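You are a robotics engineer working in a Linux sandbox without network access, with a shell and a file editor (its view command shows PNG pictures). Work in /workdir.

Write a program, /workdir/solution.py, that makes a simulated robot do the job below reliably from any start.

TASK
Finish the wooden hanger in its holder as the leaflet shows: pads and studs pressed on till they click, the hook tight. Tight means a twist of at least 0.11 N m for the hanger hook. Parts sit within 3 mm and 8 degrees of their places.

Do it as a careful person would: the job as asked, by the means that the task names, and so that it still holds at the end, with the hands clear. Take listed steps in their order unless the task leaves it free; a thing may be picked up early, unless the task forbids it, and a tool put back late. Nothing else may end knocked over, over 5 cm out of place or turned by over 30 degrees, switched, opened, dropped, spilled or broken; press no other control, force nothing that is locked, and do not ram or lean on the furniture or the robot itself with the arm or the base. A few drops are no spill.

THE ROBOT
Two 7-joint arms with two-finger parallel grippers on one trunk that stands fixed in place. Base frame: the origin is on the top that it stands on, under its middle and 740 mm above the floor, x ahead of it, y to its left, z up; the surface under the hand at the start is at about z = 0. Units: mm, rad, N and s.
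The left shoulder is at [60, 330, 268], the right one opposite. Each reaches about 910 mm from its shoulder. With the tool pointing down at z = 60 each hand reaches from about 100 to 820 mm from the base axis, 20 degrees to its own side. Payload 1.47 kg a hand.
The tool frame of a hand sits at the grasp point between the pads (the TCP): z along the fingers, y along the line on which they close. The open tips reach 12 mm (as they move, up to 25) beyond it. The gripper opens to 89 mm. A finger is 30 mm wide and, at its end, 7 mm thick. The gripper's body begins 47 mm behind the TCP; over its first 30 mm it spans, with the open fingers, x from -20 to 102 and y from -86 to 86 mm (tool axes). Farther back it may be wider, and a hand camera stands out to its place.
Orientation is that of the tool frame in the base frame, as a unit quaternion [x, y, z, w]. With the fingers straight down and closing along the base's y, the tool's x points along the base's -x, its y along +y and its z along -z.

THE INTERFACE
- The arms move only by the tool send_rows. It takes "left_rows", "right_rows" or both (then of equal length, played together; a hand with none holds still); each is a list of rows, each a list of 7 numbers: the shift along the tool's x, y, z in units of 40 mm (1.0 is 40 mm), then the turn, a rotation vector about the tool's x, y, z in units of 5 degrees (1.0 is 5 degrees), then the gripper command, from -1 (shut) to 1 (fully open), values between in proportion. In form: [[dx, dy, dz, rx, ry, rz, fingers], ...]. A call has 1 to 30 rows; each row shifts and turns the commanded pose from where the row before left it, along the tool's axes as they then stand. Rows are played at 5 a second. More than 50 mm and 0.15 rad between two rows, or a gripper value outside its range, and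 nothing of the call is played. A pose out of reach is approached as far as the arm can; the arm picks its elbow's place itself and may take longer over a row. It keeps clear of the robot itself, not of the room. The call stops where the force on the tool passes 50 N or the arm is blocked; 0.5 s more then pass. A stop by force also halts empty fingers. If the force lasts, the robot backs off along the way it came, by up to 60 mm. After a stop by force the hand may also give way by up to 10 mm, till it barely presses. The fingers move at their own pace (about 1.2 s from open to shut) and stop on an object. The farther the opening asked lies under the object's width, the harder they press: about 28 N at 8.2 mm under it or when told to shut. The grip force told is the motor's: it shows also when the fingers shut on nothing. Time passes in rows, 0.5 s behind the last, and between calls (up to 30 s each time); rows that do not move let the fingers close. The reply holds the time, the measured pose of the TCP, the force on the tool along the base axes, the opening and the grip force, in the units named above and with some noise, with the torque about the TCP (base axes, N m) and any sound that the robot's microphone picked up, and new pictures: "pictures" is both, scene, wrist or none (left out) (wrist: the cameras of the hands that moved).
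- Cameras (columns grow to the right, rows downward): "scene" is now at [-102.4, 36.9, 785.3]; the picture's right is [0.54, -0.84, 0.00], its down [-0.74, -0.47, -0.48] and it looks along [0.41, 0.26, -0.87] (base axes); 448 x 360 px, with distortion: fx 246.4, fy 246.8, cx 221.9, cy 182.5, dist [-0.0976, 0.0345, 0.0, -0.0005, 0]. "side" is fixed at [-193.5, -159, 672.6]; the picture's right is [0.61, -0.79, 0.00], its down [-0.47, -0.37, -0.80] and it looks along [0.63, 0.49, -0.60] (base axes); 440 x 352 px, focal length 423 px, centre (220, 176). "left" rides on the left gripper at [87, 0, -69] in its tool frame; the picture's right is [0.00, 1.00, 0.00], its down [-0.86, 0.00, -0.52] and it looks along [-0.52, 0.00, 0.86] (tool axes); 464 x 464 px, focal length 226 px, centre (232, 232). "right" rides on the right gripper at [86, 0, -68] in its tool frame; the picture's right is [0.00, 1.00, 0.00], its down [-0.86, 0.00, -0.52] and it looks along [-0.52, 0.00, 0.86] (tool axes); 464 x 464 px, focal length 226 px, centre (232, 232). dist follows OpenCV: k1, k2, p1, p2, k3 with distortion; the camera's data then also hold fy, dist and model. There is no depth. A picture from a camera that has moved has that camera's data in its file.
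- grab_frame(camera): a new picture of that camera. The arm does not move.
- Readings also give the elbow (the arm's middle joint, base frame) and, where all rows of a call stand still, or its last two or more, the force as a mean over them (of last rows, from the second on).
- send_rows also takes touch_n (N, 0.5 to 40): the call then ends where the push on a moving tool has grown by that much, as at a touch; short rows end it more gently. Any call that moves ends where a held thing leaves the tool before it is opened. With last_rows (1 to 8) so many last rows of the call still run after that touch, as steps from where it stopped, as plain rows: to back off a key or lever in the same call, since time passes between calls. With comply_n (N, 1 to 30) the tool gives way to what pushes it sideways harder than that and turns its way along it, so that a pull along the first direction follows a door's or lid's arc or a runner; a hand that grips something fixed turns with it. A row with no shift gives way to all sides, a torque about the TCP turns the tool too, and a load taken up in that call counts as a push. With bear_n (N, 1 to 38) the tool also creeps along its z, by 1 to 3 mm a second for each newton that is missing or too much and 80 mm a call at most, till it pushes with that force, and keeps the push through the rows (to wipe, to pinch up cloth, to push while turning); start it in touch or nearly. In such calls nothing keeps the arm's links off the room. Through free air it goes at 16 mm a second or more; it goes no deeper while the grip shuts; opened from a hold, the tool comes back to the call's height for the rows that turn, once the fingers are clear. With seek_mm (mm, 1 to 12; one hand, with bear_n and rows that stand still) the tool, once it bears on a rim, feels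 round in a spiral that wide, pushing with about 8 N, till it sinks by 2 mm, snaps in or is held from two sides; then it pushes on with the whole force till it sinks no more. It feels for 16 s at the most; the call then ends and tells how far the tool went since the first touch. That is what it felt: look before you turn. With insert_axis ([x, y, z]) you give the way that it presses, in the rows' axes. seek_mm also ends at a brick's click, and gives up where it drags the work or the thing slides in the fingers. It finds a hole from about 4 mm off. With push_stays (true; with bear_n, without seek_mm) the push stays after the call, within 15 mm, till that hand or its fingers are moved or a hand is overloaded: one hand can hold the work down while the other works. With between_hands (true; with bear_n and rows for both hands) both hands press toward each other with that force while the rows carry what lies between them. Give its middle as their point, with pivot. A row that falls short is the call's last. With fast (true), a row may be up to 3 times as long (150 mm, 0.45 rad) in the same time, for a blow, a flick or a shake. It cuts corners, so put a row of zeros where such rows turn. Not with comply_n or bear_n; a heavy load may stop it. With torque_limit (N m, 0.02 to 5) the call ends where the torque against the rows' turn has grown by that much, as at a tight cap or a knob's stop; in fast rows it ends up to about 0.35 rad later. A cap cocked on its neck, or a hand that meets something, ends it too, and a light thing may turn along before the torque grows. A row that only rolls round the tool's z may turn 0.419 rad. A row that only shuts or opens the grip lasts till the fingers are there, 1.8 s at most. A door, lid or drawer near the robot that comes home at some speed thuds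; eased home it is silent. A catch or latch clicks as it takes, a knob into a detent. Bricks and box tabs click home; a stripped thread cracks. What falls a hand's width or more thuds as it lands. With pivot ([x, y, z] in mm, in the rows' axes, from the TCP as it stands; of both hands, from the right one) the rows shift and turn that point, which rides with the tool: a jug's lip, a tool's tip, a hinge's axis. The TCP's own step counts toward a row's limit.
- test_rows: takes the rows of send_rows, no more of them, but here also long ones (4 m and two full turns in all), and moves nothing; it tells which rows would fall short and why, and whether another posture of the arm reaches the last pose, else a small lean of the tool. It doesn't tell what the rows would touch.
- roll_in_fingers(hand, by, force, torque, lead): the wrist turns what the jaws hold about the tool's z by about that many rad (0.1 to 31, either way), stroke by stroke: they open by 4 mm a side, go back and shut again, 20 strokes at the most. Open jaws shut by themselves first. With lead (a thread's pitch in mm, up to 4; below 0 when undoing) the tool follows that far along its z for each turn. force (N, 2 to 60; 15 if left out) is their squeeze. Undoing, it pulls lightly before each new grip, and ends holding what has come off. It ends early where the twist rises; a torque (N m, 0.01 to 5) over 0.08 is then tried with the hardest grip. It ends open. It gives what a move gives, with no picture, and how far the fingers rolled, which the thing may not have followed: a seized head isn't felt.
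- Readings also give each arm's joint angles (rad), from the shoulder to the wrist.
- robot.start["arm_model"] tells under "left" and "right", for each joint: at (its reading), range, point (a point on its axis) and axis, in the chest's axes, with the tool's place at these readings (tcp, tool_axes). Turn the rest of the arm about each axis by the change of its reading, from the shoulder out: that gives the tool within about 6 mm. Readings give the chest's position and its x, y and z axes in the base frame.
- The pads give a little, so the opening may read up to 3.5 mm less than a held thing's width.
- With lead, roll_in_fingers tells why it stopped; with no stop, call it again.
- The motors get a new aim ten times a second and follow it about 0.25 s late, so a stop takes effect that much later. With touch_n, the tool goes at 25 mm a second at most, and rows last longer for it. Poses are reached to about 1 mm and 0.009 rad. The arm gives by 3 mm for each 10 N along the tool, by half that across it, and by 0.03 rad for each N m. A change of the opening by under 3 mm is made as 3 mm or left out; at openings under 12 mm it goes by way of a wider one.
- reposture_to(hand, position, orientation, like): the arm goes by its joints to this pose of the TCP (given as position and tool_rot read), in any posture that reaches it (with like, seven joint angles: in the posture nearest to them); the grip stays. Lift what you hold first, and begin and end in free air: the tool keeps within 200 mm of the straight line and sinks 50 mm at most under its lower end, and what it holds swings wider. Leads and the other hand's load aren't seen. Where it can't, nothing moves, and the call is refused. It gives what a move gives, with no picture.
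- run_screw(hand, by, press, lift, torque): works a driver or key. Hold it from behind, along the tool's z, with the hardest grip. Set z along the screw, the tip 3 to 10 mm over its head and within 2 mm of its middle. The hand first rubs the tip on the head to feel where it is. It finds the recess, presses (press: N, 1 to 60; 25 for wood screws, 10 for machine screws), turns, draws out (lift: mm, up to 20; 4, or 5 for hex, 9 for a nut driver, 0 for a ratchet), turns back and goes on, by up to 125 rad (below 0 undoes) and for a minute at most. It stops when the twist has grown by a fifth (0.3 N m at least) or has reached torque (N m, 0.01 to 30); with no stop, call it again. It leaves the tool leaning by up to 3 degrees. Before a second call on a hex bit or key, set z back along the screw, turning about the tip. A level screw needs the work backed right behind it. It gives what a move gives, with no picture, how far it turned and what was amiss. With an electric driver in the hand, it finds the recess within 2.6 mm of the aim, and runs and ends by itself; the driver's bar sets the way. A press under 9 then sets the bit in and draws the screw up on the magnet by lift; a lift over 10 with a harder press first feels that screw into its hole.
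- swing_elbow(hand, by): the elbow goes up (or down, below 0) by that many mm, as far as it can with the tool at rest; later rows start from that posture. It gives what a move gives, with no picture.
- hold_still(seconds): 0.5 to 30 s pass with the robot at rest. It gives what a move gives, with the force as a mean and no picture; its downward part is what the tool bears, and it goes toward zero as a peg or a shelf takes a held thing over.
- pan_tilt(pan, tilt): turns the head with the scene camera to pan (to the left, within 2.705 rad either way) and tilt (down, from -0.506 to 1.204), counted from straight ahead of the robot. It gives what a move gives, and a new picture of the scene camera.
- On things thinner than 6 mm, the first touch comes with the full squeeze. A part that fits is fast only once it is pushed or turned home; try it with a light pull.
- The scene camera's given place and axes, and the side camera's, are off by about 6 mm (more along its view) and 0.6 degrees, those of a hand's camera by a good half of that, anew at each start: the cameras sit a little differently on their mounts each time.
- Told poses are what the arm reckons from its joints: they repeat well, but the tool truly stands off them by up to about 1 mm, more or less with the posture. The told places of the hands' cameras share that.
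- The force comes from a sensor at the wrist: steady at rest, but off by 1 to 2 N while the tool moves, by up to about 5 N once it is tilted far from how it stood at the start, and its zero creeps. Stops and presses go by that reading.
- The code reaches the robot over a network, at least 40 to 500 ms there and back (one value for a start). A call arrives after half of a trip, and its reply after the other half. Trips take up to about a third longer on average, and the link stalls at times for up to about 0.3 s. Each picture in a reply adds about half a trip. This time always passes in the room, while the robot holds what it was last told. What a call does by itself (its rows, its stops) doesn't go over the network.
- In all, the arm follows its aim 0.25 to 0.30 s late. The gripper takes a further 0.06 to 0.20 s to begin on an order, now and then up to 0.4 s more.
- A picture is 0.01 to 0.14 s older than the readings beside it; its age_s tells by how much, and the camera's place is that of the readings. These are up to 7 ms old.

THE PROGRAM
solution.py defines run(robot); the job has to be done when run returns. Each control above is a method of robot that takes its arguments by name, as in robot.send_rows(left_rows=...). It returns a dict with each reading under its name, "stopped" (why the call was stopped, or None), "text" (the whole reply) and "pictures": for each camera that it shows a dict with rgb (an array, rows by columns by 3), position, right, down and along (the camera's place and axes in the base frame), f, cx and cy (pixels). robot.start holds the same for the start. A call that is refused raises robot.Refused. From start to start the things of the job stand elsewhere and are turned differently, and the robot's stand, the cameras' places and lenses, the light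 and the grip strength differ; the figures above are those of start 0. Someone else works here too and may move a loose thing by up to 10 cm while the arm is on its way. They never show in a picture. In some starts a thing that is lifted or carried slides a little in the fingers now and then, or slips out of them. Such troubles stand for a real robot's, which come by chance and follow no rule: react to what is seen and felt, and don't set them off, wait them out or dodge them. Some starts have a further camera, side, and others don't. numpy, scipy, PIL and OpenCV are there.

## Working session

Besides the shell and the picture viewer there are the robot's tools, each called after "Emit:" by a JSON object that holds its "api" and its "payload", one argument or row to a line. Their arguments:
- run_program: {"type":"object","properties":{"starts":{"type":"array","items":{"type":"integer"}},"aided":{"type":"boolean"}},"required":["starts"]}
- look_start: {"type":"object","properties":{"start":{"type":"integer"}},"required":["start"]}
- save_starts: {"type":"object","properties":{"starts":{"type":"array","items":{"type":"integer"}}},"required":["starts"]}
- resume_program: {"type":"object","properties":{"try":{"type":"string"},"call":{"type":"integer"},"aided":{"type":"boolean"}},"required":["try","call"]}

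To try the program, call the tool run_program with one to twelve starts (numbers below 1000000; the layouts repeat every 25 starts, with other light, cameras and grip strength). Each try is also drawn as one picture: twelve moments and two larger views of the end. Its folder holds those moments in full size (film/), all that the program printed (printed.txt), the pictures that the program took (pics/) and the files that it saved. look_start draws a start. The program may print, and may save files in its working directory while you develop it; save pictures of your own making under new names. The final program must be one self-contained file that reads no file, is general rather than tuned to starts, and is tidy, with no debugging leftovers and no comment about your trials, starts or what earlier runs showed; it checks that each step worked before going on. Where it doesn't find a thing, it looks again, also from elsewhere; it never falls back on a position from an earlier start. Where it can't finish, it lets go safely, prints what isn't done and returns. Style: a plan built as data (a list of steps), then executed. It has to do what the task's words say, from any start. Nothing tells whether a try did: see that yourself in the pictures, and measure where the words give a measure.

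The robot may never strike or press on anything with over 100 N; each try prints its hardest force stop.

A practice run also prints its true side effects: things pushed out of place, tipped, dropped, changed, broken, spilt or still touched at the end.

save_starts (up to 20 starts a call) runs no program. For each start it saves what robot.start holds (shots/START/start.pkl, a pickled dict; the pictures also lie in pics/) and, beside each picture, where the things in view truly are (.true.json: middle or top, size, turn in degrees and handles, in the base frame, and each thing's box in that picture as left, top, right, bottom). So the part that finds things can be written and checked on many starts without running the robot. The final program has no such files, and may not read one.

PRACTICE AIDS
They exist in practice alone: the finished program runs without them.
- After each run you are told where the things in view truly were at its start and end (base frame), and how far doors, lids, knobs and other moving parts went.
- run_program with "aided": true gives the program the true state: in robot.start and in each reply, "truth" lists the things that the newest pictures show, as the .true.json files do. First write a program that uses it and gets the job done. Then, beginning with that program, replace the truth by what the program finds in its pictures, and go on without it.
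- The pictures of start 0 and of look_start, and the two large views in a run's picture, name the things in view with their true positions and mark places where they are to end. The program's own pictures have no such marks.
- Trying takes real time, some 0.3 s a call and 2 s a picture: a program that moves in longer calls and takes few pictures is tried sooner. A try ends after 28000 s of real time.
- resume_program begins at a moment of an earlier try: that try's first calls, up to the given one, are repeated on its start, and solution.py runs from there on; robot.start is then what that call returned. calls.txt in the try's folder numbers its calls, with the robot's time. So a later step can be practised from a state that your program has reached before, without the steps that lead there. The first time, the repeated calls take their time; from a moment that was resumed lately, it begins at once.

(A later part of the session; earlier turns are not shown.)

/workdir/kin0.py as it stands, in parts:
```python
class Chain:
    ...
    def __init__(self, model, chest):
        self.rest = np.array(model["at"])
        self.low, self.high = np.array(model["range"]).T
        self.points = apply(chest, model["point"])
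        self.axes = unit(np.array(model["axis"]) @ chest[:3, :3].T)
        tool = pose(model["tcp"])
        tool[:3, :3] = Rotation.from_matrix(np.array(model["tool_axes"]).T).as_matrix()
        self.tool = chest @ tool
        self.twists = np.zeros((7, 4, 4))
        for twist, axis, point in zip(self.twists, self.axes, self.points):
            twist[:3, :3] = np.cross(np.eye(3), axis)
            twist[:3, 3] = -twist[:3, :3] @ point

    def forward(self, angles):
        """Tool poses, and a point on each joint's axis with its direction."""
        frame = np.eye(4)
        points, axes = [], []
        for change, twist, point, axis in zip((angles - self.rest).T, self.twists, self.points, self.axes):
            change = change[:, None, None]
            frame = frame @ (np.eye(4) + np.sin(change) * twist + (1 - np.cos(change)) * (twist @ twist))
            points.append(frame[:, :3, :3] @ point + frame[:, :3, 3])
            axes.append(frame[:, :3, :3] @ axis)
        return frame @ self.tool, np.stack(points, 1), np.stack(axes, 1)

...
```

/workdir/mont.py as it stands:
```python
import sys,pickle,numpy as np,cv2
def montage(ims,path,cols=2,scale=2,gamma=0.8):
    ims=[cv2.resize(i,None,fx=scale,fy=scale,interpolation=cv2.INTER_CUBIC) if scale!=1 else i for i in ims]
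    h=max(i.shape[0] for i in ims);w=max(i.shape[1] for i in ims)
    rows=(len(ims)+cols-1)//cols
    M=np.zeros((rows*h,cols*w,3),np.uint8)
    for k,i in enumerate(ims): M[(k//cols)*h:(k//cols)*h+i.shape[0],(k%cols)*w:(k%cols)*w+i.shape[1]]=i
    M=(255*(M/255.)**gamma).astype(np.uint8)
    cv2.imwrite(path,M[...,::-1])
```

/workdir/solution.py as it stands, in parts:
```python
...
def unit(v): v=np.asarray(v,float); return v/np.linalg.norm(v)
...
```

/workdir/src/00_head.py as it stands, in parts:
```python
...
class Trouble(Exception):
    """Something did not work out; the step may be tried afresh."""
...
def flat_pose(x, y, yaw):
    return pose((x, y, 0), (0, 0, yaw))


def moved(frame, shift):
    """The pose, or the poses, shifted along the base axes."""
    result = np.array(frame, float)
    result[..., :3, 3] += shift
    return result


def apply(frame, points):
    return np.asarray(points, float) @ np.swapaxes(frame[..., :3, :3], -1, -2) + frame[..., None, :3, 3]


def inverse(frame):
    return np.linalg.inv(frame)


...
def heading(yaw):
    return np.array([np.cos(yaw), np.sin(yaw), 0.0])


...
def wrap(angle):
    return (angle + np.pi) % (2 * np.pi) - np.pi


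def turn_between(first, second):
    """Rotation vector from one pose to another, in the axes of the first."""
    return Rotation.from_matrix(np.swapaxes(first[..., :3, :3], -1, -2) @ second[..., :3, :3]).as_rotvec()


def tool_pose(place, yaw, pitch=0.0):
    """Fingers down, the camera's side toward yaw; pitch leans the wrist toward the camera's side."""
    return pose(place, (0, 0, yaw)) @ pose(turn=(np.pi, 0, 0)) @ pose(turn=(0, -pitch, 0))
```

View /workdir/v/a.png

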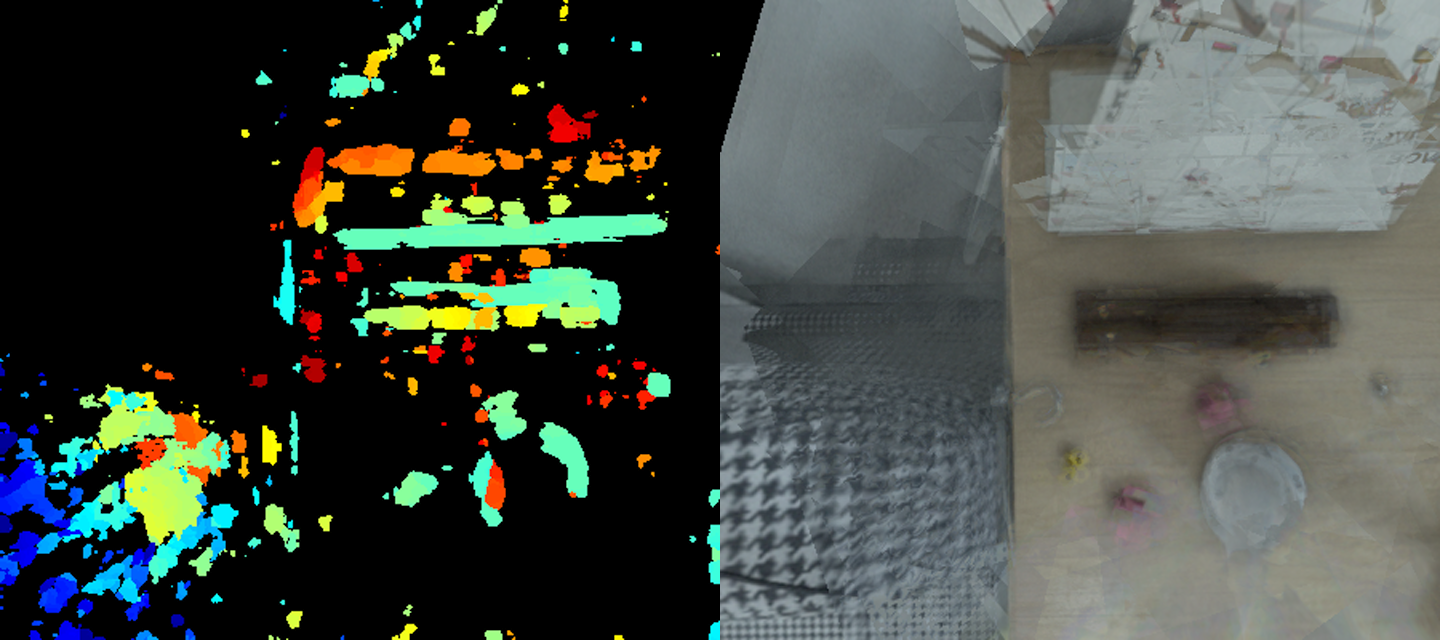

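```bash
cd /workdir
cat > src/10_shapes.py <<'E'

# ---------------------------------------------------------------- shapes

BEVELS = unit(np.array([way for way in itertools.product((-1.0, 0.0, 1.0), repeat=3) if any(way) and way[2] >= 0]))


class Solid:
    """A convex body. A shape is a list of them."""

    def __init__(self, corners):
        hull = ConvexHull(corners)
        self.corners = hull.points[hull.vertices]
        self.normals = np.unique(np.vstack([hull.equations[:, :3], BEVELS]).round(4), axis=0)
        self.offsets = (self.corners @ self.normals.T).max(0)
        self.middle = (self.corners.min(0) + self.corners.max(0)) / 2
        self.half = self.corners.max(0) - self.middle
        faces = hull.equations[:, :3]
        self.creases = [hull.points[np.delete(hull.simplices[face], corner)]
                        for (face, corner), other in np.ndenumerate(hull.neighbors)
                        if face < other and faces[face] @ faces[other] < 0.82]

    def distance(self, points):
        return (points @ self.normals.T - self.offsets).max(-1)

    def cast(self, origin, rays):
        """How far each ray goes until it enters (inf where it misses), and the normal there."""
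        rate = rays @ self.normals.T + 1e-12
        reach = (self.offsets - self.normals @ origin) / rate
        entries = np.where(rate < 0, reach, -np.inf)
        entry, leaving = entries.max(1), np.where(rate > 0, reach, np.inf).min(1)
        return np.where((entry > 0) & (entry < leaving), entry, np.inf), self.normals[entries.argmax(1)]


def cast(shape, origin, rays):
    depth, normals = np.full(len(rays), np.inf), np.zeros((len(rays), 3))
    for solid in shape:
        reach, facing = solid.cast(origin, rays)
        nearer = reach < depth
        depth[nearer], normals[nearer] = reach[nearer], facing[nearer]
    return depth, normals


def placed(shape, frame):
    return [Solid(apply(frame, solid.corners)) for solid in shape]


def corners_of(shape):
    return np.vstack([solid.corners for solid in shape])


def grounded(corners):
    """The body round these corners, with all that lies under it."""
    return Solid(np.vstack([corners, corners * (1, 1, 0) - 20 * UP]))


def box(xs, ys, zs):
    return Solid(list(itertools.product(xs, ys, zs)))


def lathe(*profile, at=(0, 0)):
    """Round body from (height, radius) pairs."""
    return Solid([(*at, z) + radius * heading(k * np.pi / 10) for z, radius in profile for k in range(20)])


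def wire(path, radius):
    """Bent rod along (x, z) points."""
    path = np.array([(x, 0, z) for x, z in path], float)
    across = np.cross(unit(np.gradient(path, axis=0)), (0, 1, 0))
    rims = [[point + radius * (np.cos(a) * side + (0, np.sin(a), 0)) for a in np.arange(12) * np.pi / 6]
            for point, side in zip(path, across)]
    return [Solid(first + second) for first, second in zip(rims, rims[1:])]


def plank(outline, side=1):
    """Piece of the hanger's board from (x, z) points."""
    return Solid([(side * x, y, z) for x, z in outline for y in (-6, 6)])


# The hanger's frame: x along it to the robot's right, y away from the robot, the origin on the table.
BOARD = [plank([(-20, 79), (20, 79), (20, 106), (16, 110), (-16, 110), (-20, 106)])] + [
    plank(outline, side) for side in (-1, 1) for outline in (
        [(100, 12), (150, 12), (150, 46), (146, 50), (100, 50)],
        [(100, 25), (100, 50), (77, 78), (55, 78), (55, 55.4)],
        [(55, 55.4), (55, 78), (20, 106), (20, 79)])]
PINS = [lathe((110, 4.5), (126, 4.5)), lathe((126, 3), (138, 3))] + [
    lathe((z, 2.5), (z + 7, 2.5), at=(side * x, 0)) for side in (-1, 1) for x, z in ((67, 78), (124, 50))]
HOLDER = [box((-160, 160), (-35, 35), (0, 12))] + [box((-70, 70), (6.5 * side, 22 * side), (12, 50)) for side in (-1, 1)]
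HANGER = BOARD + PINS + HOLDER

# The leaflet's frame: like the hanger's, from the middle of its lower edge. What lies behind it is kept out of.
LEAFLET = [Solid([(x, y, z) for x in (-210, 210) for y, z in ((0, 2), (4, 0), (139, 265), (143, 263))])]
BEHIND_LEAFLET = [Solid(apply(flat_pose(0, 185, yaw), box((-900, 900), (0, 600), (0, 1200)).corners)) for yaw in (-0.2, 0.2)]

ARM_FOOT = [lathe((0, 67), (330, 67)), box((-115, 0), (-30, 30), (0, 70))]


# ---------------------------------------------------------------- the hand

WIDE_OPEN = 88.8


def tip_reach(opening):
    """How far the fingertips reach beyond the TCP: they swing out as they close."""
    return np.sqrt(55 ** 2 - (opening / 2 - 8.9) ** 2) - 30.04


def balls(xs, ys, zs, radius):
    return [(*place, radius) for place in itertools.product(xs, ys, zs)]


def hand_balls(opening):
    """Balls (x, y, z, radius) in the tool frame that cover the hand, its camera and the flange."""
    tip, half = tip_reach(opening), opening / 2
    cover = balls((-13, 0, 13), np.linspace(-40, 40, 6), (-58, -74), 15)
    cover += balls((-15, 15), np.linspace(-33, 33, 4), (-95, -120, -145), 24)
    cover += balls((-41,), (0,), (-95, -112), 24) + balls((0,), (0,), (-175, -215, -255), 54)
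    cover += [(94, 0, -84, 24), (70, 0, -102, 12), (55, 0, -112, 12), (42, 0, -120, 12)]
    for side in (-1, 1):
        cover += balls(np.linspace(-14, 14, 6), (side * (half + 3.5),), tip - np.linspace(2, 44, 7), 4)
        cover += balls((-6, 6), (side * (half + 8),), tip - np.linspace(14, 44, 4), 6)
        knuckle = np.linspace((0, side * (half + 8), tip - 50), (0, side * (47 + 0.36 * opening), -44 - 0.3 * opening), 4)
        cover += [(*place, 11) for place in knuckle] + balls((-7, 7), (side * (0.6 * half + 10),), (tip - 58,), 12)
    return np.array(cover)


def hand_shape(opening):
    """What the hand hides in its own camera's pictures."""
    tip, half = tip_reach(opening), opening / 2
    shape = [box((-28, 28), (-54, 54), (-110, -46))]
    for side in (-1, 1):
        shape.append(box((-17, 17), (side * (half - 1), side * (half + 12)), (tip - 62, tip + 1)))
        shape.append(Solid([(x, side * y, z) for x in (-10, 10) for y, z in (
            (half + 16, tip - 36), (half, tip - 40), (8, -50), (58 + 0.36 * opening, -36 - 0.3 * opening), (50, -95))]))
    return shape

E
cat > src/15_parts.py <<'E'

# ---------------------------------------------------------------- the parts and the ways to grip them

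FIT, TURN, SHIFT = range(3)


@dataclass(eq=False)
class Grip:
    """One way to take a resting part: to fit it, to turn it onto another face or only to shift it."""
    purpose: int
    tool: np.ndarray        # tool pose in the frame of the part's place on the table
    width: float            # of the part between the fingers
    opening: float          # of the fingers on their way down
    cost: float = 0.0
    slack: float = 3.0      # by how much the opening may differ from the width in a good grip
    rest_after: str = None
    tool_after: np.ndarray = None


@dataclass(eq=False)
class Kind:
    """A part's frame has its origin in the middle of its foot, with z up when it is fitted."""
    name: str
    colour: str
    shape: list
    symmetry: int           # number of turns about z that leave it the same
    rests: dict             # how it can rest: its pose in the frame of its place on the table
    grips: dict = field(default_factory=dict)

    @property
    def height(self):
        return corners_of(self.shape)[:, 2].max()

    def allow(self, rest, grips, rest_after=None):
        for grip in grips:
            grip.rest_after = rest_after or rest
            grip.tool_after = self.rests[grip.rest_after] @ inverse(self.rests[rest]) @ grip.tool
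            self.grips.setdefault(rest, []).append(grip)


@dataclass(eq=False)
class Part:
    kind: Kind
    rest: str
    place: np.ndarray
    support: float = 0.0    # how well the pictures bear it out
    fitted: bool = False

    @property
    def pose(self):
        return self.place @ self.kind.rests[self.rest]

    @property
    def corners(self):
        return apply(self.pose, corners_of(self.kind.shape))

    @property
    def middle(self):
        return np.array([*self.place[:2, 3], (self.place[2, 3] + self.corners[:, 2].max()) / 2])


def lying(length, height, roll=0.0, droop=0.0):
    """On its side, the foot toward +x."""
    return pose((length / 2, 0, height), (0, -np.pi / 2 - droop, 0)) @ pose(turn=(0, 0, roll))


def inverted(length):
    return pose((0, 0, length), (0, np.pi, 0))


def from_above(yaws, tips, width, gaps=(10, 5)):
    """Square grips on an upright part, with the fingertips at that height."""
    return [Grip(FIT, tool_pose((0, 0, tips + tip_reach(width)), yaw * DEG), width, width + 2 * gap, 10 / gap)
            for yaw in yaws for gap in gaps]


def pinches(point, yaws, width, cost=0.0, slack=3.0, tips=1.5, pitches=(0, 15, -15, 30, -30, -45, -58)):
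    """Grips round a point of a part, square or leaning, that are good enough to shift it."""
    grips = []
    for yaw, pitch, gap in itertools.product(yaws, np.array(pitches) * DEG, (9, 4)):
        depth = (point[2] - tips) / (abs(np.sin(pitch)) + np.cos(pitch))
        for aside in [np.sign(pitch) * (15 - depth)] if pitch else (0, -10, 10):
            tool = tool_pose(point, yaw * DEG, pitch) @ pose((-aside, 0, depth - tip_reach(width)))
            grips.append(Grip(SHIFT, tool, width, width + 2 * gap, cost + abs(pitch) + abs(aside) / 15 + 10 / gap, slack))
    return grips


def quarter_turn(face, width, reach=17.5, pitch=60):
    """Grips from the side that bring the face at x = face to the bottom, with the fingertips just above it."""
    tool = tool_pose((face - reach, 0, 1.5), 0, -pitch * DEG) @ pose((15, 0, -tip_reach(width)))
    return [Grip(TURN, tool, width, width + 2 * gap, 10 / gap) for gap in (11, 7)]


ALL_ROUND = range(0, 360, 15)

STUD = Kind("stud", "white", symmetry=24,
            shape=[lathe((0, 7.8), (10.5, 7.8), (13, 5.5)), lathe((13, 5.5), (16, 5.5)), lathe((16, 5.5), (19, 8), (23, 8), (25, 6))],
            rests={"upright": pose(), "lying": lying(25, 7.9), "inverted": inverted(25)})
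STUD.allow("upright", from_above(ALL_ROUND, 5, 16) + pinches((0, 0, 9), ALL_ROUND, 16))
STUD.allow("lying", quarter_turn(12.5, 16), "upright")
STUD.allow("lying", pinches((0, 0, 8), (0, 180), 16) + pinches((0, 0, 8), (90, 270), 25, cost=0.5)
           + pinches((0, 0, 8), (20, 160, 200, 340), 23, cost=1.5, slack=10)
           + pinches((0, 0, 8), (70, 110, 250, 290), 28, cost=2, slack=14))
STUD.allow("inverted", quarter_turn(8, 16), "lying")
STUD.allow("inverted", pinches((0, 0, 18), ALL_ROUND, 16))

PAD = Kind("pad", "pink", symmetry=2,
           shape=[Solid([(x, side * y, z) for x in (-21, 21) for side in (-1, 1) for y, z in ((18, 12), (18, 24), (12, 30))]),
                  box((-21, 21), (7, 18), (0, 12)), box((-21, 21), (-18, -7), (0, 12))],
           rests={"upright": pose(), "on end": lying(30, 21), "on side": lying(30, 18, np.pi / 2), "inverted": inverted(30)})
PAD.allow("upright", from_above((0, 180), 8, 36))
PAD.allow("on end", quarter_turn(15, 36), "upright")
PAD.allow("on side", quarter_turn(15, 42), "upright")
PAD.allow("inverted", quarter_turn(21, 36), "on end")
for pad_rest, pad_width, pad_length in (("upright", 36, 42), ("inverted", 36, 42), ("on end", 36, 30), ("on side", 42, 30)):
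    PAD.allow(pad_rest, pinches((0, 0, 18), (0, 180), pad_width, tips=5) + pinches((0, 0, 18), (90, 270), pad_length, tips=5))
PAD.allow("upright", pinches((0, 0, 18), (20, 70, 110, 160, 200, 250, 290, 340), 51, cost=2, slack=17, tips=5))

RING = Kind("size ring", "yellow", symmetry=24, shape=[lathe((0, 11), (16, 11))],
            rests={"upright": pose(), "lying": lying(16, 11)})
RING.allow("upright", from_above(ALL_ROUND, 3, 22) + pinches((0, 0, 11), ALL_ROUND, 22))
RING.allow("lying", quarter_turn(8, 22, reach=16), "upright")
RING.allow("lying", pinches((0, 0, 11), (0, 180), 22) + pinches((0, 0, 11), (90, 270), 16))

# The hook's loop is closed on its +x side. It lies "flat" where its nut hangs over the table's edge.
HOOK_LOOP = [(22 * np.cos(a), 58 + 22 * np.sin(a)) for a in np.linspace(-38, 193, 11) * DEG]
HOOK = Kind("hook", "steel", symmetry=1,
            shape=[lathe((0, 11), (4, 11)), lathe((4, 8), (15, 8), (19, 2.5))] + wire([(0, 18), (0, 29)] + HOOK_LOOP, 2),
            rests={"upright": pose(),
                   "lying left": lying(82, 10.9, np.pi / 2, 6.5 * DEG), "flat left": lying(82, 2, np.pi / 2),
                   "lying right": lying(82, 10.9, -np.pi / 2, 6.5 * DEG), "flat right": lying(82, 2, -np.pi / 2)})
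HOOK.allow("upright", from_above((0, 180), 40, 4, gaps=(18, 10)) + pinches((0, 0, 72), (0, 180), 4, tips=45))
for hook_side in ("left", "right"):
    HOOK.allow(f"lying {hook_side}", quarter_turn(41, 16, reach=15, pitch=63), "upright")
    HOOK.allow(f"lying {hook_side}", pinches((36, 0, 11), (0, 180), 22))
    for hook_rest in ("lying", "flat"):
        HOOK.allow(f"{hook_rest} {hook_side}", pinches((-17, 0, 4), (0, 180), 48, cost=2, tips=0, pitches=(0,)), f"lying {hook_side}")

E
cat > src/30_world.py <<'E'

# ---------------------------------------------------------------- what is known of the table

CELL = 5.0
GRID = np.stack(np.meshgrid(np.arange(-250, 800, CELL), np.arange(-400, 950, CELL), [0.0], indexing="ij"), -1)[:, :, 0]
UNSURVEYED_HEIGHT = 280.0
UNSEEN_HEIGHT = 90.0


def on_grid(values, points):
    """Looks up a map over the table at these points."""
    cells = np.rint((points[..., :2] - GRID[0, 0, :2]) / CELL)
    cells = np.clip(cells, 0, np.array(values.shape) - 1).astype(int)
    return values[cells[..., 0], cells[..., 1]]


class World:
    def __init__(self, robot_solids):
        self.robot_solids = robot_solids
        self.hanger = None
        self.hanger_solids, self.leaflet_solids, self.kept_out = [], [], []
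        self.parts = []
        self.table = np.zeros(GRID.shape[:2], bool)
        self.heights = np.full(GRID.shape[:2], UNSURVEYED_HEIGHT)

    def set_hanger(self, frame):
        self.hanger = frame
        self.hanger_solids = [grounded(apply(frame, solid.corners)) for solid in HANGER]

    def set_leaflet(self, frame):
        self.leaflet_solids = [grounded(apply(frame, corners_of(LEAFLET)))]
        self.kept_out = placed(BEHIND_LEAFLET, frame)

    def set_table(self, table):
        """Where no bare table was seen, something is taken to stand."""
        self.table = table
        self.heights = np.clip(1.5 * (CELL * ndimage.distance_transform_edt(~table) - 30), 0, UNSEEN_HEIGHT)

    def screens(self):
        """The large things that hide parts."""
        return self.robot_solids + self.hanger_solids + self.leaflet_solids

    def obstacles(self, without=()):
        parts = [grounded(part.corners) for part in self.parts if part not in without]
        return self.hanger_solids + self.leaflet_solids + self.kept_out + parts

    def clearance(self, points, radii, solids, most=10.0):
        """The smallest gap, up to most, between each row of balls and these solids or the ground."""
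        gaps = np.minimum(most, 4 * (points[..., 2] - radii + 5 - on_grid(self.heights, points)))
        radii = np.broadcast_to(radii, gaps.shape)
        low, high = (points - radii[..., None]).min(1), (points + radii[..., None]).max(1)
        for solid in solids:
            rows = np.flatnonzero((np.maximum(low - solid.middle, solid.middle - high) < solid.half + most).all(1))
            near = np.nonzero((np.abs(points[rows] - solid.middle) - solid.half).max(2) < radii[rows] + most)
            near = rows[near[0]], near[1]
            gaps[near] = np.minimum(gaps[near], solid.distance(points[near]) - radii[near])
        return gaps.min(1)

    def free_spots(self, part):
        """Points on the bare table with room round them for this part and the fingers."""
        room = 35 + part.kind.height / 2
        inside = CELL * ndimage.distance_transform_edt(self.table) > room + 15
        spots = GRID[::7, ::7][inside[::7, ::7]]
        gaps = np.min([solid.distance(spots) for solid in self.obstacles([part]) + self.robot_solids], axis=0)
        return spots[gaps > room]

E
cat > src/40_kinematics.py <<'E'

# ---------------------------------------------------------------- the arm's reach

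ARM_RADII = np.array([75, 70, 70, 72, 78])
SAFE_HEIGHT = 330.0
EASY_RADIUS = 260.0


class Chain:
    """Kinematics of one arm, for many postures at once.

    A stance gives a tool pose by its radius and bearing from the arm's foot, its height,
    its yaw counted from that bearing, and its pitch.
    """

    def __init__(self, model, chest):
        self.rest = np.array(model["at"])
        self.low, self.high = np.array(model["range"]).T
        self.points = apply(chest, model["point"])
        self.axes = unit(np.array(model["axis"]) @ chest[:3, :3].T)
        self.foot = self.points[0] * (1, 1, 0)
        self.tool = chest @ pose(model["tcp"], Rotation.from_matrix(np.array(model["tool_axes"]).T).as_rotvec())
        self.twists = np.zeros((7, 4, 4))
        for twist, axis, point in zip(self.twists, self.axes, self.points):
            twist[:3, :3] = np.cross(np.eye(3), axis)
            twist[:3, 3] = -twist[:3, :3] @ point

    def stances(self, tools):
        x, y, z = np.moveaxis(tools[..., :3, 3] - self.foot, -1, 0)
        bearing = np.arctan2(y, x)
        yaw = np.arctan2(tools[..., 0, 1], -tools[..., 1, 1])
        pitch = np.arctan2(-tools[..., 2, 0], -tools[..., 2, 2])
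        return np.stack([np.hypot(x, y), bearing, z, wrap(yaw - bearing), pitch], -1)

    def tools(self, stances):
        radius, bearing, z, yaw, pitch = np.reshape(stances, (-1, 5)).T
        tools = np.tile(np.eye(4), (len(z), 1, 1))
        tools[:, :3, :3] = Rotation.from_euler("ZXY", np.c_[bearing + yaw, np.full(len(z), np.pi), -pitch]).as_matrix()
        tools[:, :3, 3] = self.foot + np.c_[radius * np.cos(bearing), radius * np.sin(bearing), z]
        return tools.reshape(*np.shape(stances)[:-1], 4, 4)

    def effort(self, tool, tools):
        """A rough measure of how far the arm has to go from one pose to others."""
        return np.linalg.norm((self.stances(tools) - self.stances(tool)) * (0.003, 1, 0.003, 0.4, 0.6), axis=-1)

    def forward(self, angles):
        """Tool poses, and a point on each joint's axis with its direction."""
        frame = np.eye(4)
        points, axes = [], []
        for change, twist, point, axis in zip((angles - self.rest).T, self.twists, self.points, self.axes):
            change = change[:, None, None]
            frame = frame @ (np.eye(4) + np.sin(change) * twist + (1 - np.cos(change)) * (twist @ twist))
            points.append(frame[:, :3, :3] @ point + frame[:, :3, 3])
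            axes.append(frame[:, :3, :3] @ axis)
        return frame @ self.tool, np.stack(points, 1), np.stack(axes, 1)

    def solve(self, goals, angles, rounds):
        """Postures near the given ones that reach the goals, and how far they missed in the last round."""
        for _ in range(rounds):
            tools, points, axes = self.forward(angles)
            turn = Rotation.from_matrix(goals[:, :3, :3] @ np.swapaxes(tools[:, :3, :3], 1, 2)).as_rotvec()
            error = np.hstack([(goals[:, :3, 3] - tools[:, :3, 3]) / 250, turn])
            slope = np.concatenate([np.cross(axes, tools[:, None, :3, 3] - points) / 250, axes], 2)
            step = (slope @ np.linalg.solve(np.swapaxes(slope, 1, 2) @ slope + 1e-3 * np.eye(6), error[..., None]))[..., 0]
            step /= np.maximum(1, np.abs(step).max(1, keepdims=True) / 0.4)
            angles = np.clip(angles + step, self.low + 0.04, self.high - 0.04)
        return angles, 250 * np.linalg.norm(error, axis=1)

    def postures(self, tools):
        """The elbow-up postures for these tool poses, and which of them are in reach."""
        goals = self.stances(tools)
        sense = np.sign(self.axes[0, 2])
        angles = np.tile([0, -0.55, 0, 2.55, 0, 1.15, 0], (len(goals), 1))
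        angles[:, 0], angles[:, 6] = sense * goals[:, 1], -sense * np.clip(goals[:, 3], -2.9, 2.9)
        starts = self.stances(self.forward(angles)[0])
        for share in np.linspace(0.2, 1, 5):
            angles, _ = self.solve(self.tools(starts + share * (goals - starts)), angles, 2)
        angles, miss = self.solve(tools, angles, 4)
        return angles, miss < 0.5

    def links(self, angles):
        """Middles of the balls that cover the arm from the elbow to the wrist."""
        points = self.forward(angles)[1]
        return np.linspace(points[:, 3], points[:, 5], len(ARM_RADII), axis=1)


class Space:
    """Where an arm can go among the things on the table, with these balls (tool frame) for its hand and load."""

    def __init__(self, chain, world, without=()):
        self.chain, self.world, self.solids = chain, world, world.obstacles(without)

    def hand_gaps(self, tools, cover):
        return self.world.clearance(apply(tools, cover[:, :3]), cover[:, 3], self.solids + self.world.robot_solids)

    def arm_gaps(self, angles):
        return self.world.clearance(self.chain.links(angles), ARM_RADII, self.solids)

    def ease(self, tools, cover):
        """From 0 to 1 for poses that are barely to easily reached; below 0 for those that are not."""
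        ease = self.hand_gaps(tools, cover) / 10
        for lift in (0, HOVER):
            left = np.flatnonzero(ease > 0)
            if len(left):
                angles, reached = self.chain.postures(moved(tools[left], lift * UP))
                slack = np.minimum(angles - self.chain.low, self.chain.high - angles).min(1)
                margins = [ease[left], self.arm_gaps(angles) / 10, 4 * (slack - 0.07), 4 * (np.abs(angles[:, 5]) - 0.15)]
                ease[left] = np.where(reached, np.min(margins, axis=0), -1)
        return ease

    def route(self, start, angles, goal, cover, floor=0.0):
        """The lowest clear way between two poses, crossing no lower than floor, as a pose for each row; or None."""
        first, last = self.chain.stances(start), self.chain.stances(goal)
        lowest = max(floor, min(first[2], last[2]))
        margin = min(6, *self.hand_gaps(np.array([start, goal]), cover)) - 0.5
        for height in [lowest] + [z for z in (110, 150, 190, 240, 290, SAFE_HEIGHT + 40) if z > lowest + 10]:
            ends = [np.array([*end[:2], max(end[2], height), *end[3:]]) for end in (first, last)]
            eased = [np.array([max(end[0], EASY_RADIUS), *end[1:4], 0]) for end in ends]
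            for middle in ([], [(eased[0] + eased[1]) / 2], eased):
                tools = self.between([first, ends[0], *middle, ends[1], last])
                if self.hand_gaps(tools, cover).min() > margin and self.followed(tools, angles):
                    return tools
        return None

    def between(self, stances):
        steps = [stances[:1]]
        for first, second in zip(stances, stances[1:]):
            change = second - first
            length = np.linalg.norm(change[:3] * (1, max(first[0], second[0]), 1))
            count = np.ceil(max(length / 24, np.hypot(change[1] + change[3], change[4]) / 0.12))
            steps.append(np.linspace(first, second, int(count) + 1)[1:])
        return self.chain.tools(np.vstack(steps))

    def followed(self, tools, angles):
        """Whether the arm, starting from these angles, can follow the poses and stays clear."""
        track = [angles[None]]
        for tool in tools:
            angles, miss = self.chain.solve(tool[None], track[-1], 3)
            if miss[0] > 2:
                return False
            track.append(angles)
        return self.arm_gaps(np.vstack(track)).min() > min(0, self.arm_gaps(track[0])[0] - 1)

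E
cat > src/50_planner.py <<'E'

# ---------------------------------------------------------------- choosing the next move for a part

HOVER = 55.0


@dataclass
class Move:
    part: Part
    grip: Grip
    target: np.ndarray      # the part's place afterwards: on the table, or its home on the hanger

    @property
    def pick(self):
        return self.part.place @ self.grip.tool

    @property
    def drop(self):
        return self.target @ self.grip.tool_after


def release_opening(kind, grip):
    """The hook's loop has to pass between the fingers that stood it up."""
    return 72 if kind is HOOK and grip.purpose == TURN else grip.width + 20


def loaded_balls(part, grip):
    """Balls that cover the hand with this part in it."""
    held = inverse(grip.tool) @ part.kind.rests[part.rest]
    load = [(*apply(held, [solid.middle])[0], np.linalg.norm(solid.half)) for solid in part.kind.shape]
    return np.vstack([hand_balls(grip.width), load])


class Planner:
    def __init__(self, chain, world):
        self.chain, self.world = chain, world
        self.failures = []      # grips that did not work out; others are tried first

    def next_move(self, part, home, tool):
        """Fit the part if it can be; else turn it, shift it to where there is room, or shift what is in its way."""
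        move = self.own_move(part, home, tool)
        others = [other for other in self.world.parts if other is not part and not other.fitted]
        for other in sorted(others, key=lambda other: np.linalg.norm(other.middle - part.middle)):
            if not move and self.usable(part, Space(self.chain, self.world, [part, other]), tool):
                move = self.own_move(other, None, tool, away_from=part.middle)
        return move

    def own_move(self, part, home, tool, away_from=None):
        space = Space(self.chain, self.world, [part])
        grips = self.usable(part, space, tool)
        for purpose in (SHIFT,) if home is None else (FIT, TURN, SHIFT):
            for grip in [grip for grip in grips if grip.purpose == purpose][:6]:
                targets = self.homes(part, grip, space, home) if purpose == FIT else self.spots(part, grip, space, away_from)
                for target in itertools.islice(targets, 3):
                    move = Move(part, grip, target)
                    start, goal = moved(move.pick, HOVER * UP), moved(move.drop, HOVER * UP)
                    if space.route(start, self.chain.postures(start[None])[0][0], goal, loaded_balls(part, grip)) is not None:
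                        return move
        return None

    @staticmethod
    def grip_ease(space, place, grips):
        ease = np.zeros(len(grips))
        for width, opening in {(grip.width, grip.opening) for grip in grips}:
            alike = [k for k, grip in enumerate(grips) if (grip.width, grip.opening) == (width, opening)]
            tools = place @ np.array([grips[k].tool for k in alike])
            ease[alike] = space.ease(tools, np.vstack([hand_balls(opening), hand_balls(width)]))
        return ease

    def usable(self, part, space, tool):
        """The grips that can be had where the part is, the best first."""
        grips = part.kind.grips[part.rest]
        ease = self.grip_ease(space, part.place, grips)
        costs = np.array([grip.cost + 2 * self.failures.count(grip) for grip in grips]) - 3 * np.sqrt(np.abs(ease))
        costs += 0.3 * self.chain.effort(tool, part.place @ np.array([grip.tool for grip in grips]))
        return [grips[k] for k in np.argsort(costs) if ease[k] > 0]

    def homes(self, part, grip, space, home):
        """The turns of the part in its home that the hand can bring it to, best with the camera over the nearer end."""
        targets = np.array([home @ flat_pose(0, 0, k * 2 * np.pi / part.kind.symmetry) for k in range(part.kind.symmetry)])
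        tools = targets @ grip.tool_after
        ease = space.ease(tools, hand_balls(release_opening(part.kind, grip)))
        outward = unit((home[:3, 3] - self.world.hanger[:3, 3]) * (1, 1, 0))
        costs = 0.2 * self.chain.effort(part.place @ grip.tool, tools) - ease - tools[:, :3, 0] @ outward
        costs -= 10 * np.abs(tools[:, :3, 0] @ home[:3, 0])
        return (targets[k] for k in np.argsort(costs) if ease[k] > 0)

    def spots(self, part, grip, space, away_from):
        """Places on the table, the nearest first, where this grip can leave the part ready for its next move."""
        spots = self.world.free_spots(part)
        radii = np.linalg.norm(spots - self.chain.foot, axis=1)
        spots = spots[(radii > 230) & (radii < 560)]
        if away_from is not None:
            spots = spots[np.linalg.norm(spots - away_from, axis=1) > 160]
        spots = spots[np.argsort(np.linalg.norm(spots - part.middle, axis=1))][:120]
        onward = [other for other in part.kind.grips[grip.rest_after] if other.purpose != SHIFT][::2]
        cover = hand_balls(release_opening(part.kind, grip))
        for k in range(0, len(spots), 8):
            targets = np.array([pose(spot, (0, 0, yaw * DEG)) for spot in spots[k:k + 8] for yaw in ALL_ROUND])
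            tools = targets @ grip.tool_after
            ease = space.ease(tools, cover)
            for index in np.argsort(self.chain.effort(part.place @ grip.tool, tools)):
                if ease[index] > 0.9 and all(
                        self.grip_ease(space, targets[index] @ flat_pose(0, 0, yaw), onward).max() > 0.9 for yaw in (-0.3, 0.3)):
                    yield targets[index]

E
cat > src/60_arm.py <<'E'

# ---------------------------------------------------------------- driving an arm

class Slipped(Trouble):
    """The load has left the fingers."""


class Arm:
    def __init__(self, robot, side):
        self.robot, self.side, self.reading = robot, side, robot.start
        chest = pose(robot.start["chest position"])
        chest[:3, :3] = np.array(robot.start["chest axes"]).T
        self.chain = Chain(robot.start["arm_model"][side], chest)
        self.aim = self.tool                # the commanded pose
        self.asked = self.opening           # the commanded opening

    def read(self, name):
        return np.array(self.reading[f"{self.side}_{name}"], float)

    @property
    def tool(self):
        return pose(self.read("position"), Rotation.from_quat(self.read("tool_rot")).as_rotvec())

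    @property
    def opening(self):
        return float(self.read("opening"))

    def rows(self, poses):
        rows = []
        for first, second in zip([self.aim, *poses], poses):
            shift, turn = (inverse(first) @ second)[:3, 3] / 40, turn_between(first, second) / (5 * DEG)
            rows.append(np.round([*shift, *turn, np.clip(self.asked / 44.4 - 1, -1, 1)], 7).tolist())
        return {f"{self.side}_rows": rows}

    def play(self, poses, pictures="none", **options):
        """Goes through these poses, one a row. Tells why it was stopped, or None."""
        for k in range(0, len(poses), 30):
            some = list(poses[k:k + 30])
            self.reading = self.robot.send_rows(**self.rows(some), pictures=pictures, **options)
            self.aim = some[-1]
            if self.reading["stopped"] or "bear_n" in options:
                self.aim = self.tool
                break
        return self.reading["stopped"]

    def rest(self, rows=2, **options):
        return self.play([self.aim] * rows, **options)

    def settle(self):
        """In free air the tool stands where it is commanded; presses and stops leave that unknown."""
        tool = self.tool
        if np.linalg.norm(tool[:3, 3] - self.aim[:3, 3]) > 1.3 or np.linalg.norm(turn_between(tool, self.aim)) > 0.012:
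            self.aim = tool

    def line(self, goal, step=15.0, **options):
        """Goes straight to the goal."""
        shift, turn = goal[:3, 3] - self.aim[:3, 3], turn_between(self.aim, goal)
        count = int(max(np.linalg.norm(shift) / step, np.linalg.norm(turn) / 0.12)) + 1
        poses = [moved(self.aim, share * shift) @ pose(turn=share * turn) for share in np.arange(1, count + 1) / count]
        return self.play(poses + [goal], **options)

    def glide(self, goal, step=15.0):
        """Goes straight to a goal in free air, and makes sure that it got there."""
        for _ in range(3):
            self.line(goal, step)
            self.settle()
            if np.allclose(self.aim, goal):
                return

    def lift(self, height):
        self.glide(self.chain.tools(self.chain.stances(moved(self.tool, height * UP))), step=10)

    def fingers(self, opening):
        self.asked = opening
        self.rest(3)

    def travel(self, goal, space, cover=None, floor=0.0):
        """Goes to a pose by a clear way."""
        cover = hand_balls(max(self.opening, self.asked)) if cover is None else cover
        self.raise_elbow()
        if not self.follow(goal, space, cover, floor):
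            start, end = (self.chain.stances(tool) for tool in (self.aim, goal))
            above = [self.chain.tools(np.array([300, bearing, SAFE_HEIGHT + 70, np.clip(yaw, -2.8, 2.8), 0]))
                     for _, bearing, _, yaw, _ in (start, end)]
            if not (self.follow(above[0], space, cover) and self.reposture(above[1]) and self.follow(goal, space, cover)):
                raise Trouble("no clear way for the arm")

    def follow(self, goal, space, cover, floor=0.0):
        poses = space.route(self.aim, self.read("joint angles"), goal, cover, floor)
        if poses is None:
            return False
        outline = poses[::-(len(poses) // 30 + 1)][::-1]
        if "fall short" in self.robot.test_rows(**self.rows(list(outline)))["text"]:
            return False
        held = self.opening if self.asked == 0 else 0
        stopped = self.play([*poses, goal])
        self.settle()
        if stopped:
            self.rest(4)
        if self.opening < held / 2 and held > 2:
            raise Slipped("the part slipped out of the fingers")
        if stopped or np.linalg.norm(self.tool[:3, 3] - goal[:3, 3]) > 8:
            raise Trouble(f"the arm did not get there ({stopped})")
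        if not np.allclose(self.aim, goal):
            self.glide(goal)
        return True

    def raise_elbow(self):
        """Rows let the elbow wander sideways; this brings it back up."""
        angles, reached = self.chain.postures(self.aim[None])
        elbow = self.chain.forward(angles)[1][0, 3]
        if reached[0] and np.linalg.norm(elbow - self.read("elbow")) > 60 and elbow[2] > self.read("elbow")[2] + 3:
            try:
                self.reading = self.robot.swing_elbow(hand=self.side, by=float(elbow[2] - self.read("elbow")[2]))
            except self.robot.Refused:
                return
            self.settle()

    def reposture(self, goal):
        try:
            self.reading = self.robot.reposture_to(hand=self.side, position=goal[:3, 3].tolist(),
                                                   orientation=Rotation.from_matrix(goal[:3, :3]).as_quat().tolist(),
                                                   like=self.chain.postures(goal[None])[0][0].tolist())
        except self.robot.Refused:
            return False
        self.aim = goal
        self.settle()
        return True

E
cat > e7.py <<'E'
import pickle,time
def run(robot):
    arm,other=Arm(robot,'left'),Arm(robot,'right')
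    world=World(sum((placed(ARM_FOOT,pose(a.chain.foot)) for a in (arm,other)),[]))
    other.travel(other.chain.tools(np.array([280,-0.4,340,2.0*np.sign(other.chain.stances(other.tool)[3]),0])),Space(other.chain,world))
    sp=Space(arm.chain,world); out=[]
    for st in [(250,85,330,0,-10),(250,40,330,0,-15),(250,-5,330,0,-15),(250,-50,330,0,-15),(280,-45,330,-110,5),(230,0,330,-165,5),(260,45,330,110,5)]:
        t=time.process_time(); g=arm.chain.tools(np.array(st)*(1,DEG,1,DEG,DEG)); arm.travel(g,sp); arm.rest(1,pictures='wrist')
        out.append(arm.reading); print(arm.read('joint angles'),(arm.tool-g)[:3,3].round(1),list(arm.reading['pictures']),round(time.process_time()-t,2))
    pickle.dump(out,open('survey.pkl','wb'))
E
cat src/*.py e7.py > solution.py; time python3 solution.py
```

```text
real	0m0.489s
user	0m0.569s
sys	0m0.036s
```

Emit:
{"api": "run_program", "payload": {
  "starts": [6,9],
  "aided": true
}}

```text
start 6: the program ran to its end; ended at 49 s after 29 calls; force stops 0; side effects: none; picture: runs/013_start6/film.png
truly, at the start (base frame, mm): size ring middle [357.0, 301.0, 8.0], turned 165.0 degrees; shoulder pad middle [307.0, 686.0, 15.0], turned -161.0 degrees; strap stud middle [151.0, 605.0, 8.0], turned 130.0 degrees; shoulder pad middle [381.0, 245.0, 15.0], turned 112.0 degrees; strap stud middle [211.0, 641.0, 8.0], turned 96.0 degrees; hanger hook middle [363.0, 537.0, 7.0], turned -178.0 degrees; small blue t-shirt middle [417.0, -29.0, 24.0], its own corners (two of the hem, then the upper outer ends) [[401.0, -6.0, 2.0], [360.0, 39.0, 3.0], [381.0, 48.0, 4.0], [472.0, -75.0, 1.0]], the middle of its top edge [427.0, 91.0, 2.0], 26% lying open
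truly, at the end (base frame, mm): size ring middle [357.0, 301.0, 8.0], turned 165.0 degrees; shoulder pad middle [307.0, 686.0, 15.0], turned -161.0 degrees; strap stud middle [151.0, 605.0, 8.0], turned 130.0 degrees; shoulder pad middle [381.0, 245.0, 15.0], turned 112.0 degrees; strap stud middle [211.0, 641.0, 8.0], turned 96.0 degrees; hanger hook middle [363.0, 537.0, 7.0], turned -178.0 degrees; folded orange t-shirt middle [381.0, -370.0, 30.0], turned -90.0 degrees; small wooden hanger middle [420.0, 500.0, 75.0], turned -91.0 degrees; folded white t-shirt middle [388.0, -376.0, 10.0], turned -93.0 degrees; cedar block middle [172.0, -579.0, 9.0], turned -99.0 degrees; hanger leaflet middle [592.0, 421.0, 133.0], turned -102.0 degrees; wool soap middle [62.0, -576.0, 10.0], turned -85.0 degrees
[-1.14  -0.984 -0.197  2.515 -0.202  1.429  0.23 ] [-0.   0.2 -0.4] ['left'] 0.03
[-0.773 -1.042  0.042  2.58   0.049  1.346 -0.051] [-0.2  0.   0.5] ['left'] 0.03
[-0.34  -1.082  0.23   2.571  0.281  1.393 -0.307] [0.1 0.3 0.2] ['left'] 0.02
[ 0.23  -1.136  0.332  2.56   0.415  1.457 -0.463] [ 0.3  0.6 -0.5] ['left'] 0.03
[ 1.082 -0.714 -0.152  2.354 -0.187  1.485 -1.724] [ 0.1  0.2 -0.6] ['left'] 0.03
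[ 0.932 -1.127 -0.447  2.45  -0.48   1.707 -2.243] [ 0.4  0.1 -0.6] ['left'] 0.03
[-1.482 -0.862  0.377  2.379  0.37   1.599  1.482] [-0.3 -0.3 -0.2] ['left'] 0.06

start 9: the program ran to its end; ended at 55 s after 34 calls; force stops 0; side effects: none; picture: runs/013_start9/film.png
truly, at the start (base frame, mm): size ring middle [252.0, 451.0, 8.0], turned 138.0 degrees; shoulder pad middle [227.0, 328.0, 15.0], turned 7.0 degrees; strap stud middle [201.0, 398.0, 8.0], turned -20.0 degrees; shoulder pad middle [149.0, 295.0, 15.0], turned -86.0 degrees; strap stud middle [236.0, 177.0, 8.0], turned -74.0 degrees; hanger hook middle [163.0, 548.0, 7.0], turned -129.0 degrees; folded orange t-shirt middle [384.0, -463.0, 30.0], turned -85.0 degrees; folded white t-shirt middle [391.0, -469.0, 10.0], turned -88.0 degrees; small blue t-shirt middle [391.0, -120.0, 24.0], its own corners (two of the hem, then the upper outer ends) [[373.0, -99.0, 2.0], [328.0, -57.0, 3.0], [349.0, -47.0, 4.0], [450.0, -161.0, 1.0]], the middle of its top edge [391.0, 0.0, 2.0], 26% lying open
truly, at the end (base frame, mm): size ring middle [252.0, 451.0, 8.0], turned 138.0 degrees; shoulder pad middle [227.0, 328.0, 15.0], turned 7.0 degrees; strap stud middle [201.0, 398.0, 8.0], turned -20.0 degrees; shoulder pad middle [149.0, 295.0, 15.0], turned -86.0 degrees; strap stud middle [236.0, 177.0, 8.0], turned -74.0 degrees; hanger hook middle [163.0, 548.0, 7.0], turned -129.0 degrees; folded orange t-shirt middle [384.0, -463.0, 30.0], turned -85.0 degrees; small wooden hanger middle [350.0, 407.0, 75.0], turned -87.0 degrees; folded white t-shirt middle [391.0, -469.0, 10.0], turned -88.0 degrees; hanger leaflet middle [518.0, 424.0, 133.0], turned -88.0 degrees
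[-1.15  -0.986 -0.19   2.519 -0.195  1.428  0.22 ] [ 0.2 -0.2 -0.4] ['left'] 0.03
[-0.789 -1.045  0.049  2.583  0.061  1.342 -0.066] [0.2 0.  0.2] ['left'] 0.03
[-0.339 -1.082  0.232  2.571  0.281  1.393 -0.309] [ 0.2  0.1 -0.1] ['left'] 0.02
[ 0.22  -1.136  0.335  2.56   0.422  1.461 -0.469] [ 0.4  0.1 -0.7] ['left'] 0.03
[ 1.052 -0.717 -0.133  2.358 -0.175  1.478 -1.737] [0.1 0.2 0. ] ['left'] 0.03
[ 0.913 -1.112 -0.436  2.449 -0.468  1.702 -2.257] [ 0.  -0.7 -0.1] ['left'] 0.03
[-1.428 -0.845  0.351  2.377  0.342  1.585  1.518] [0.3 0.1 0.6] ['left'] 0.06
```

```bash
cd /workdir && cat > t.py <<'E'
import pickle
from mont import *
I=[r['pictures']['left']['rgb'][:400][::-1,::-1] for r in pickle.load(open('runs/013_start6/survey.pkl','rb'))]
I+=[r['pictures']['left']['rgb'][:400][::-1,::-1] for r in pickle.load(open('runs/013_start9/survey.pkl','rb'))][1:2]
montage(I,'v/a.png',4,1,1)
E
python3 t.py; cat runs/013_start9/calls.txt | cut -c1-110 | head -14
```

```text
1 0.1 s test_rows
2 2.1 s send_rows
3 8.4 s reposture_to
4 8.4 s test_rows
5 10.0 s send_rows
6 10.1 s test_rows
7 13.9 s send_rows
8 14.8 s send_rows
9 15.8 s swing_elbow
10 15.8 s test_rows
11 18.7 s send_rows
12 19.5 s send_rows
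13 19.7 s test_rows
14 22.5 s send_rows
```

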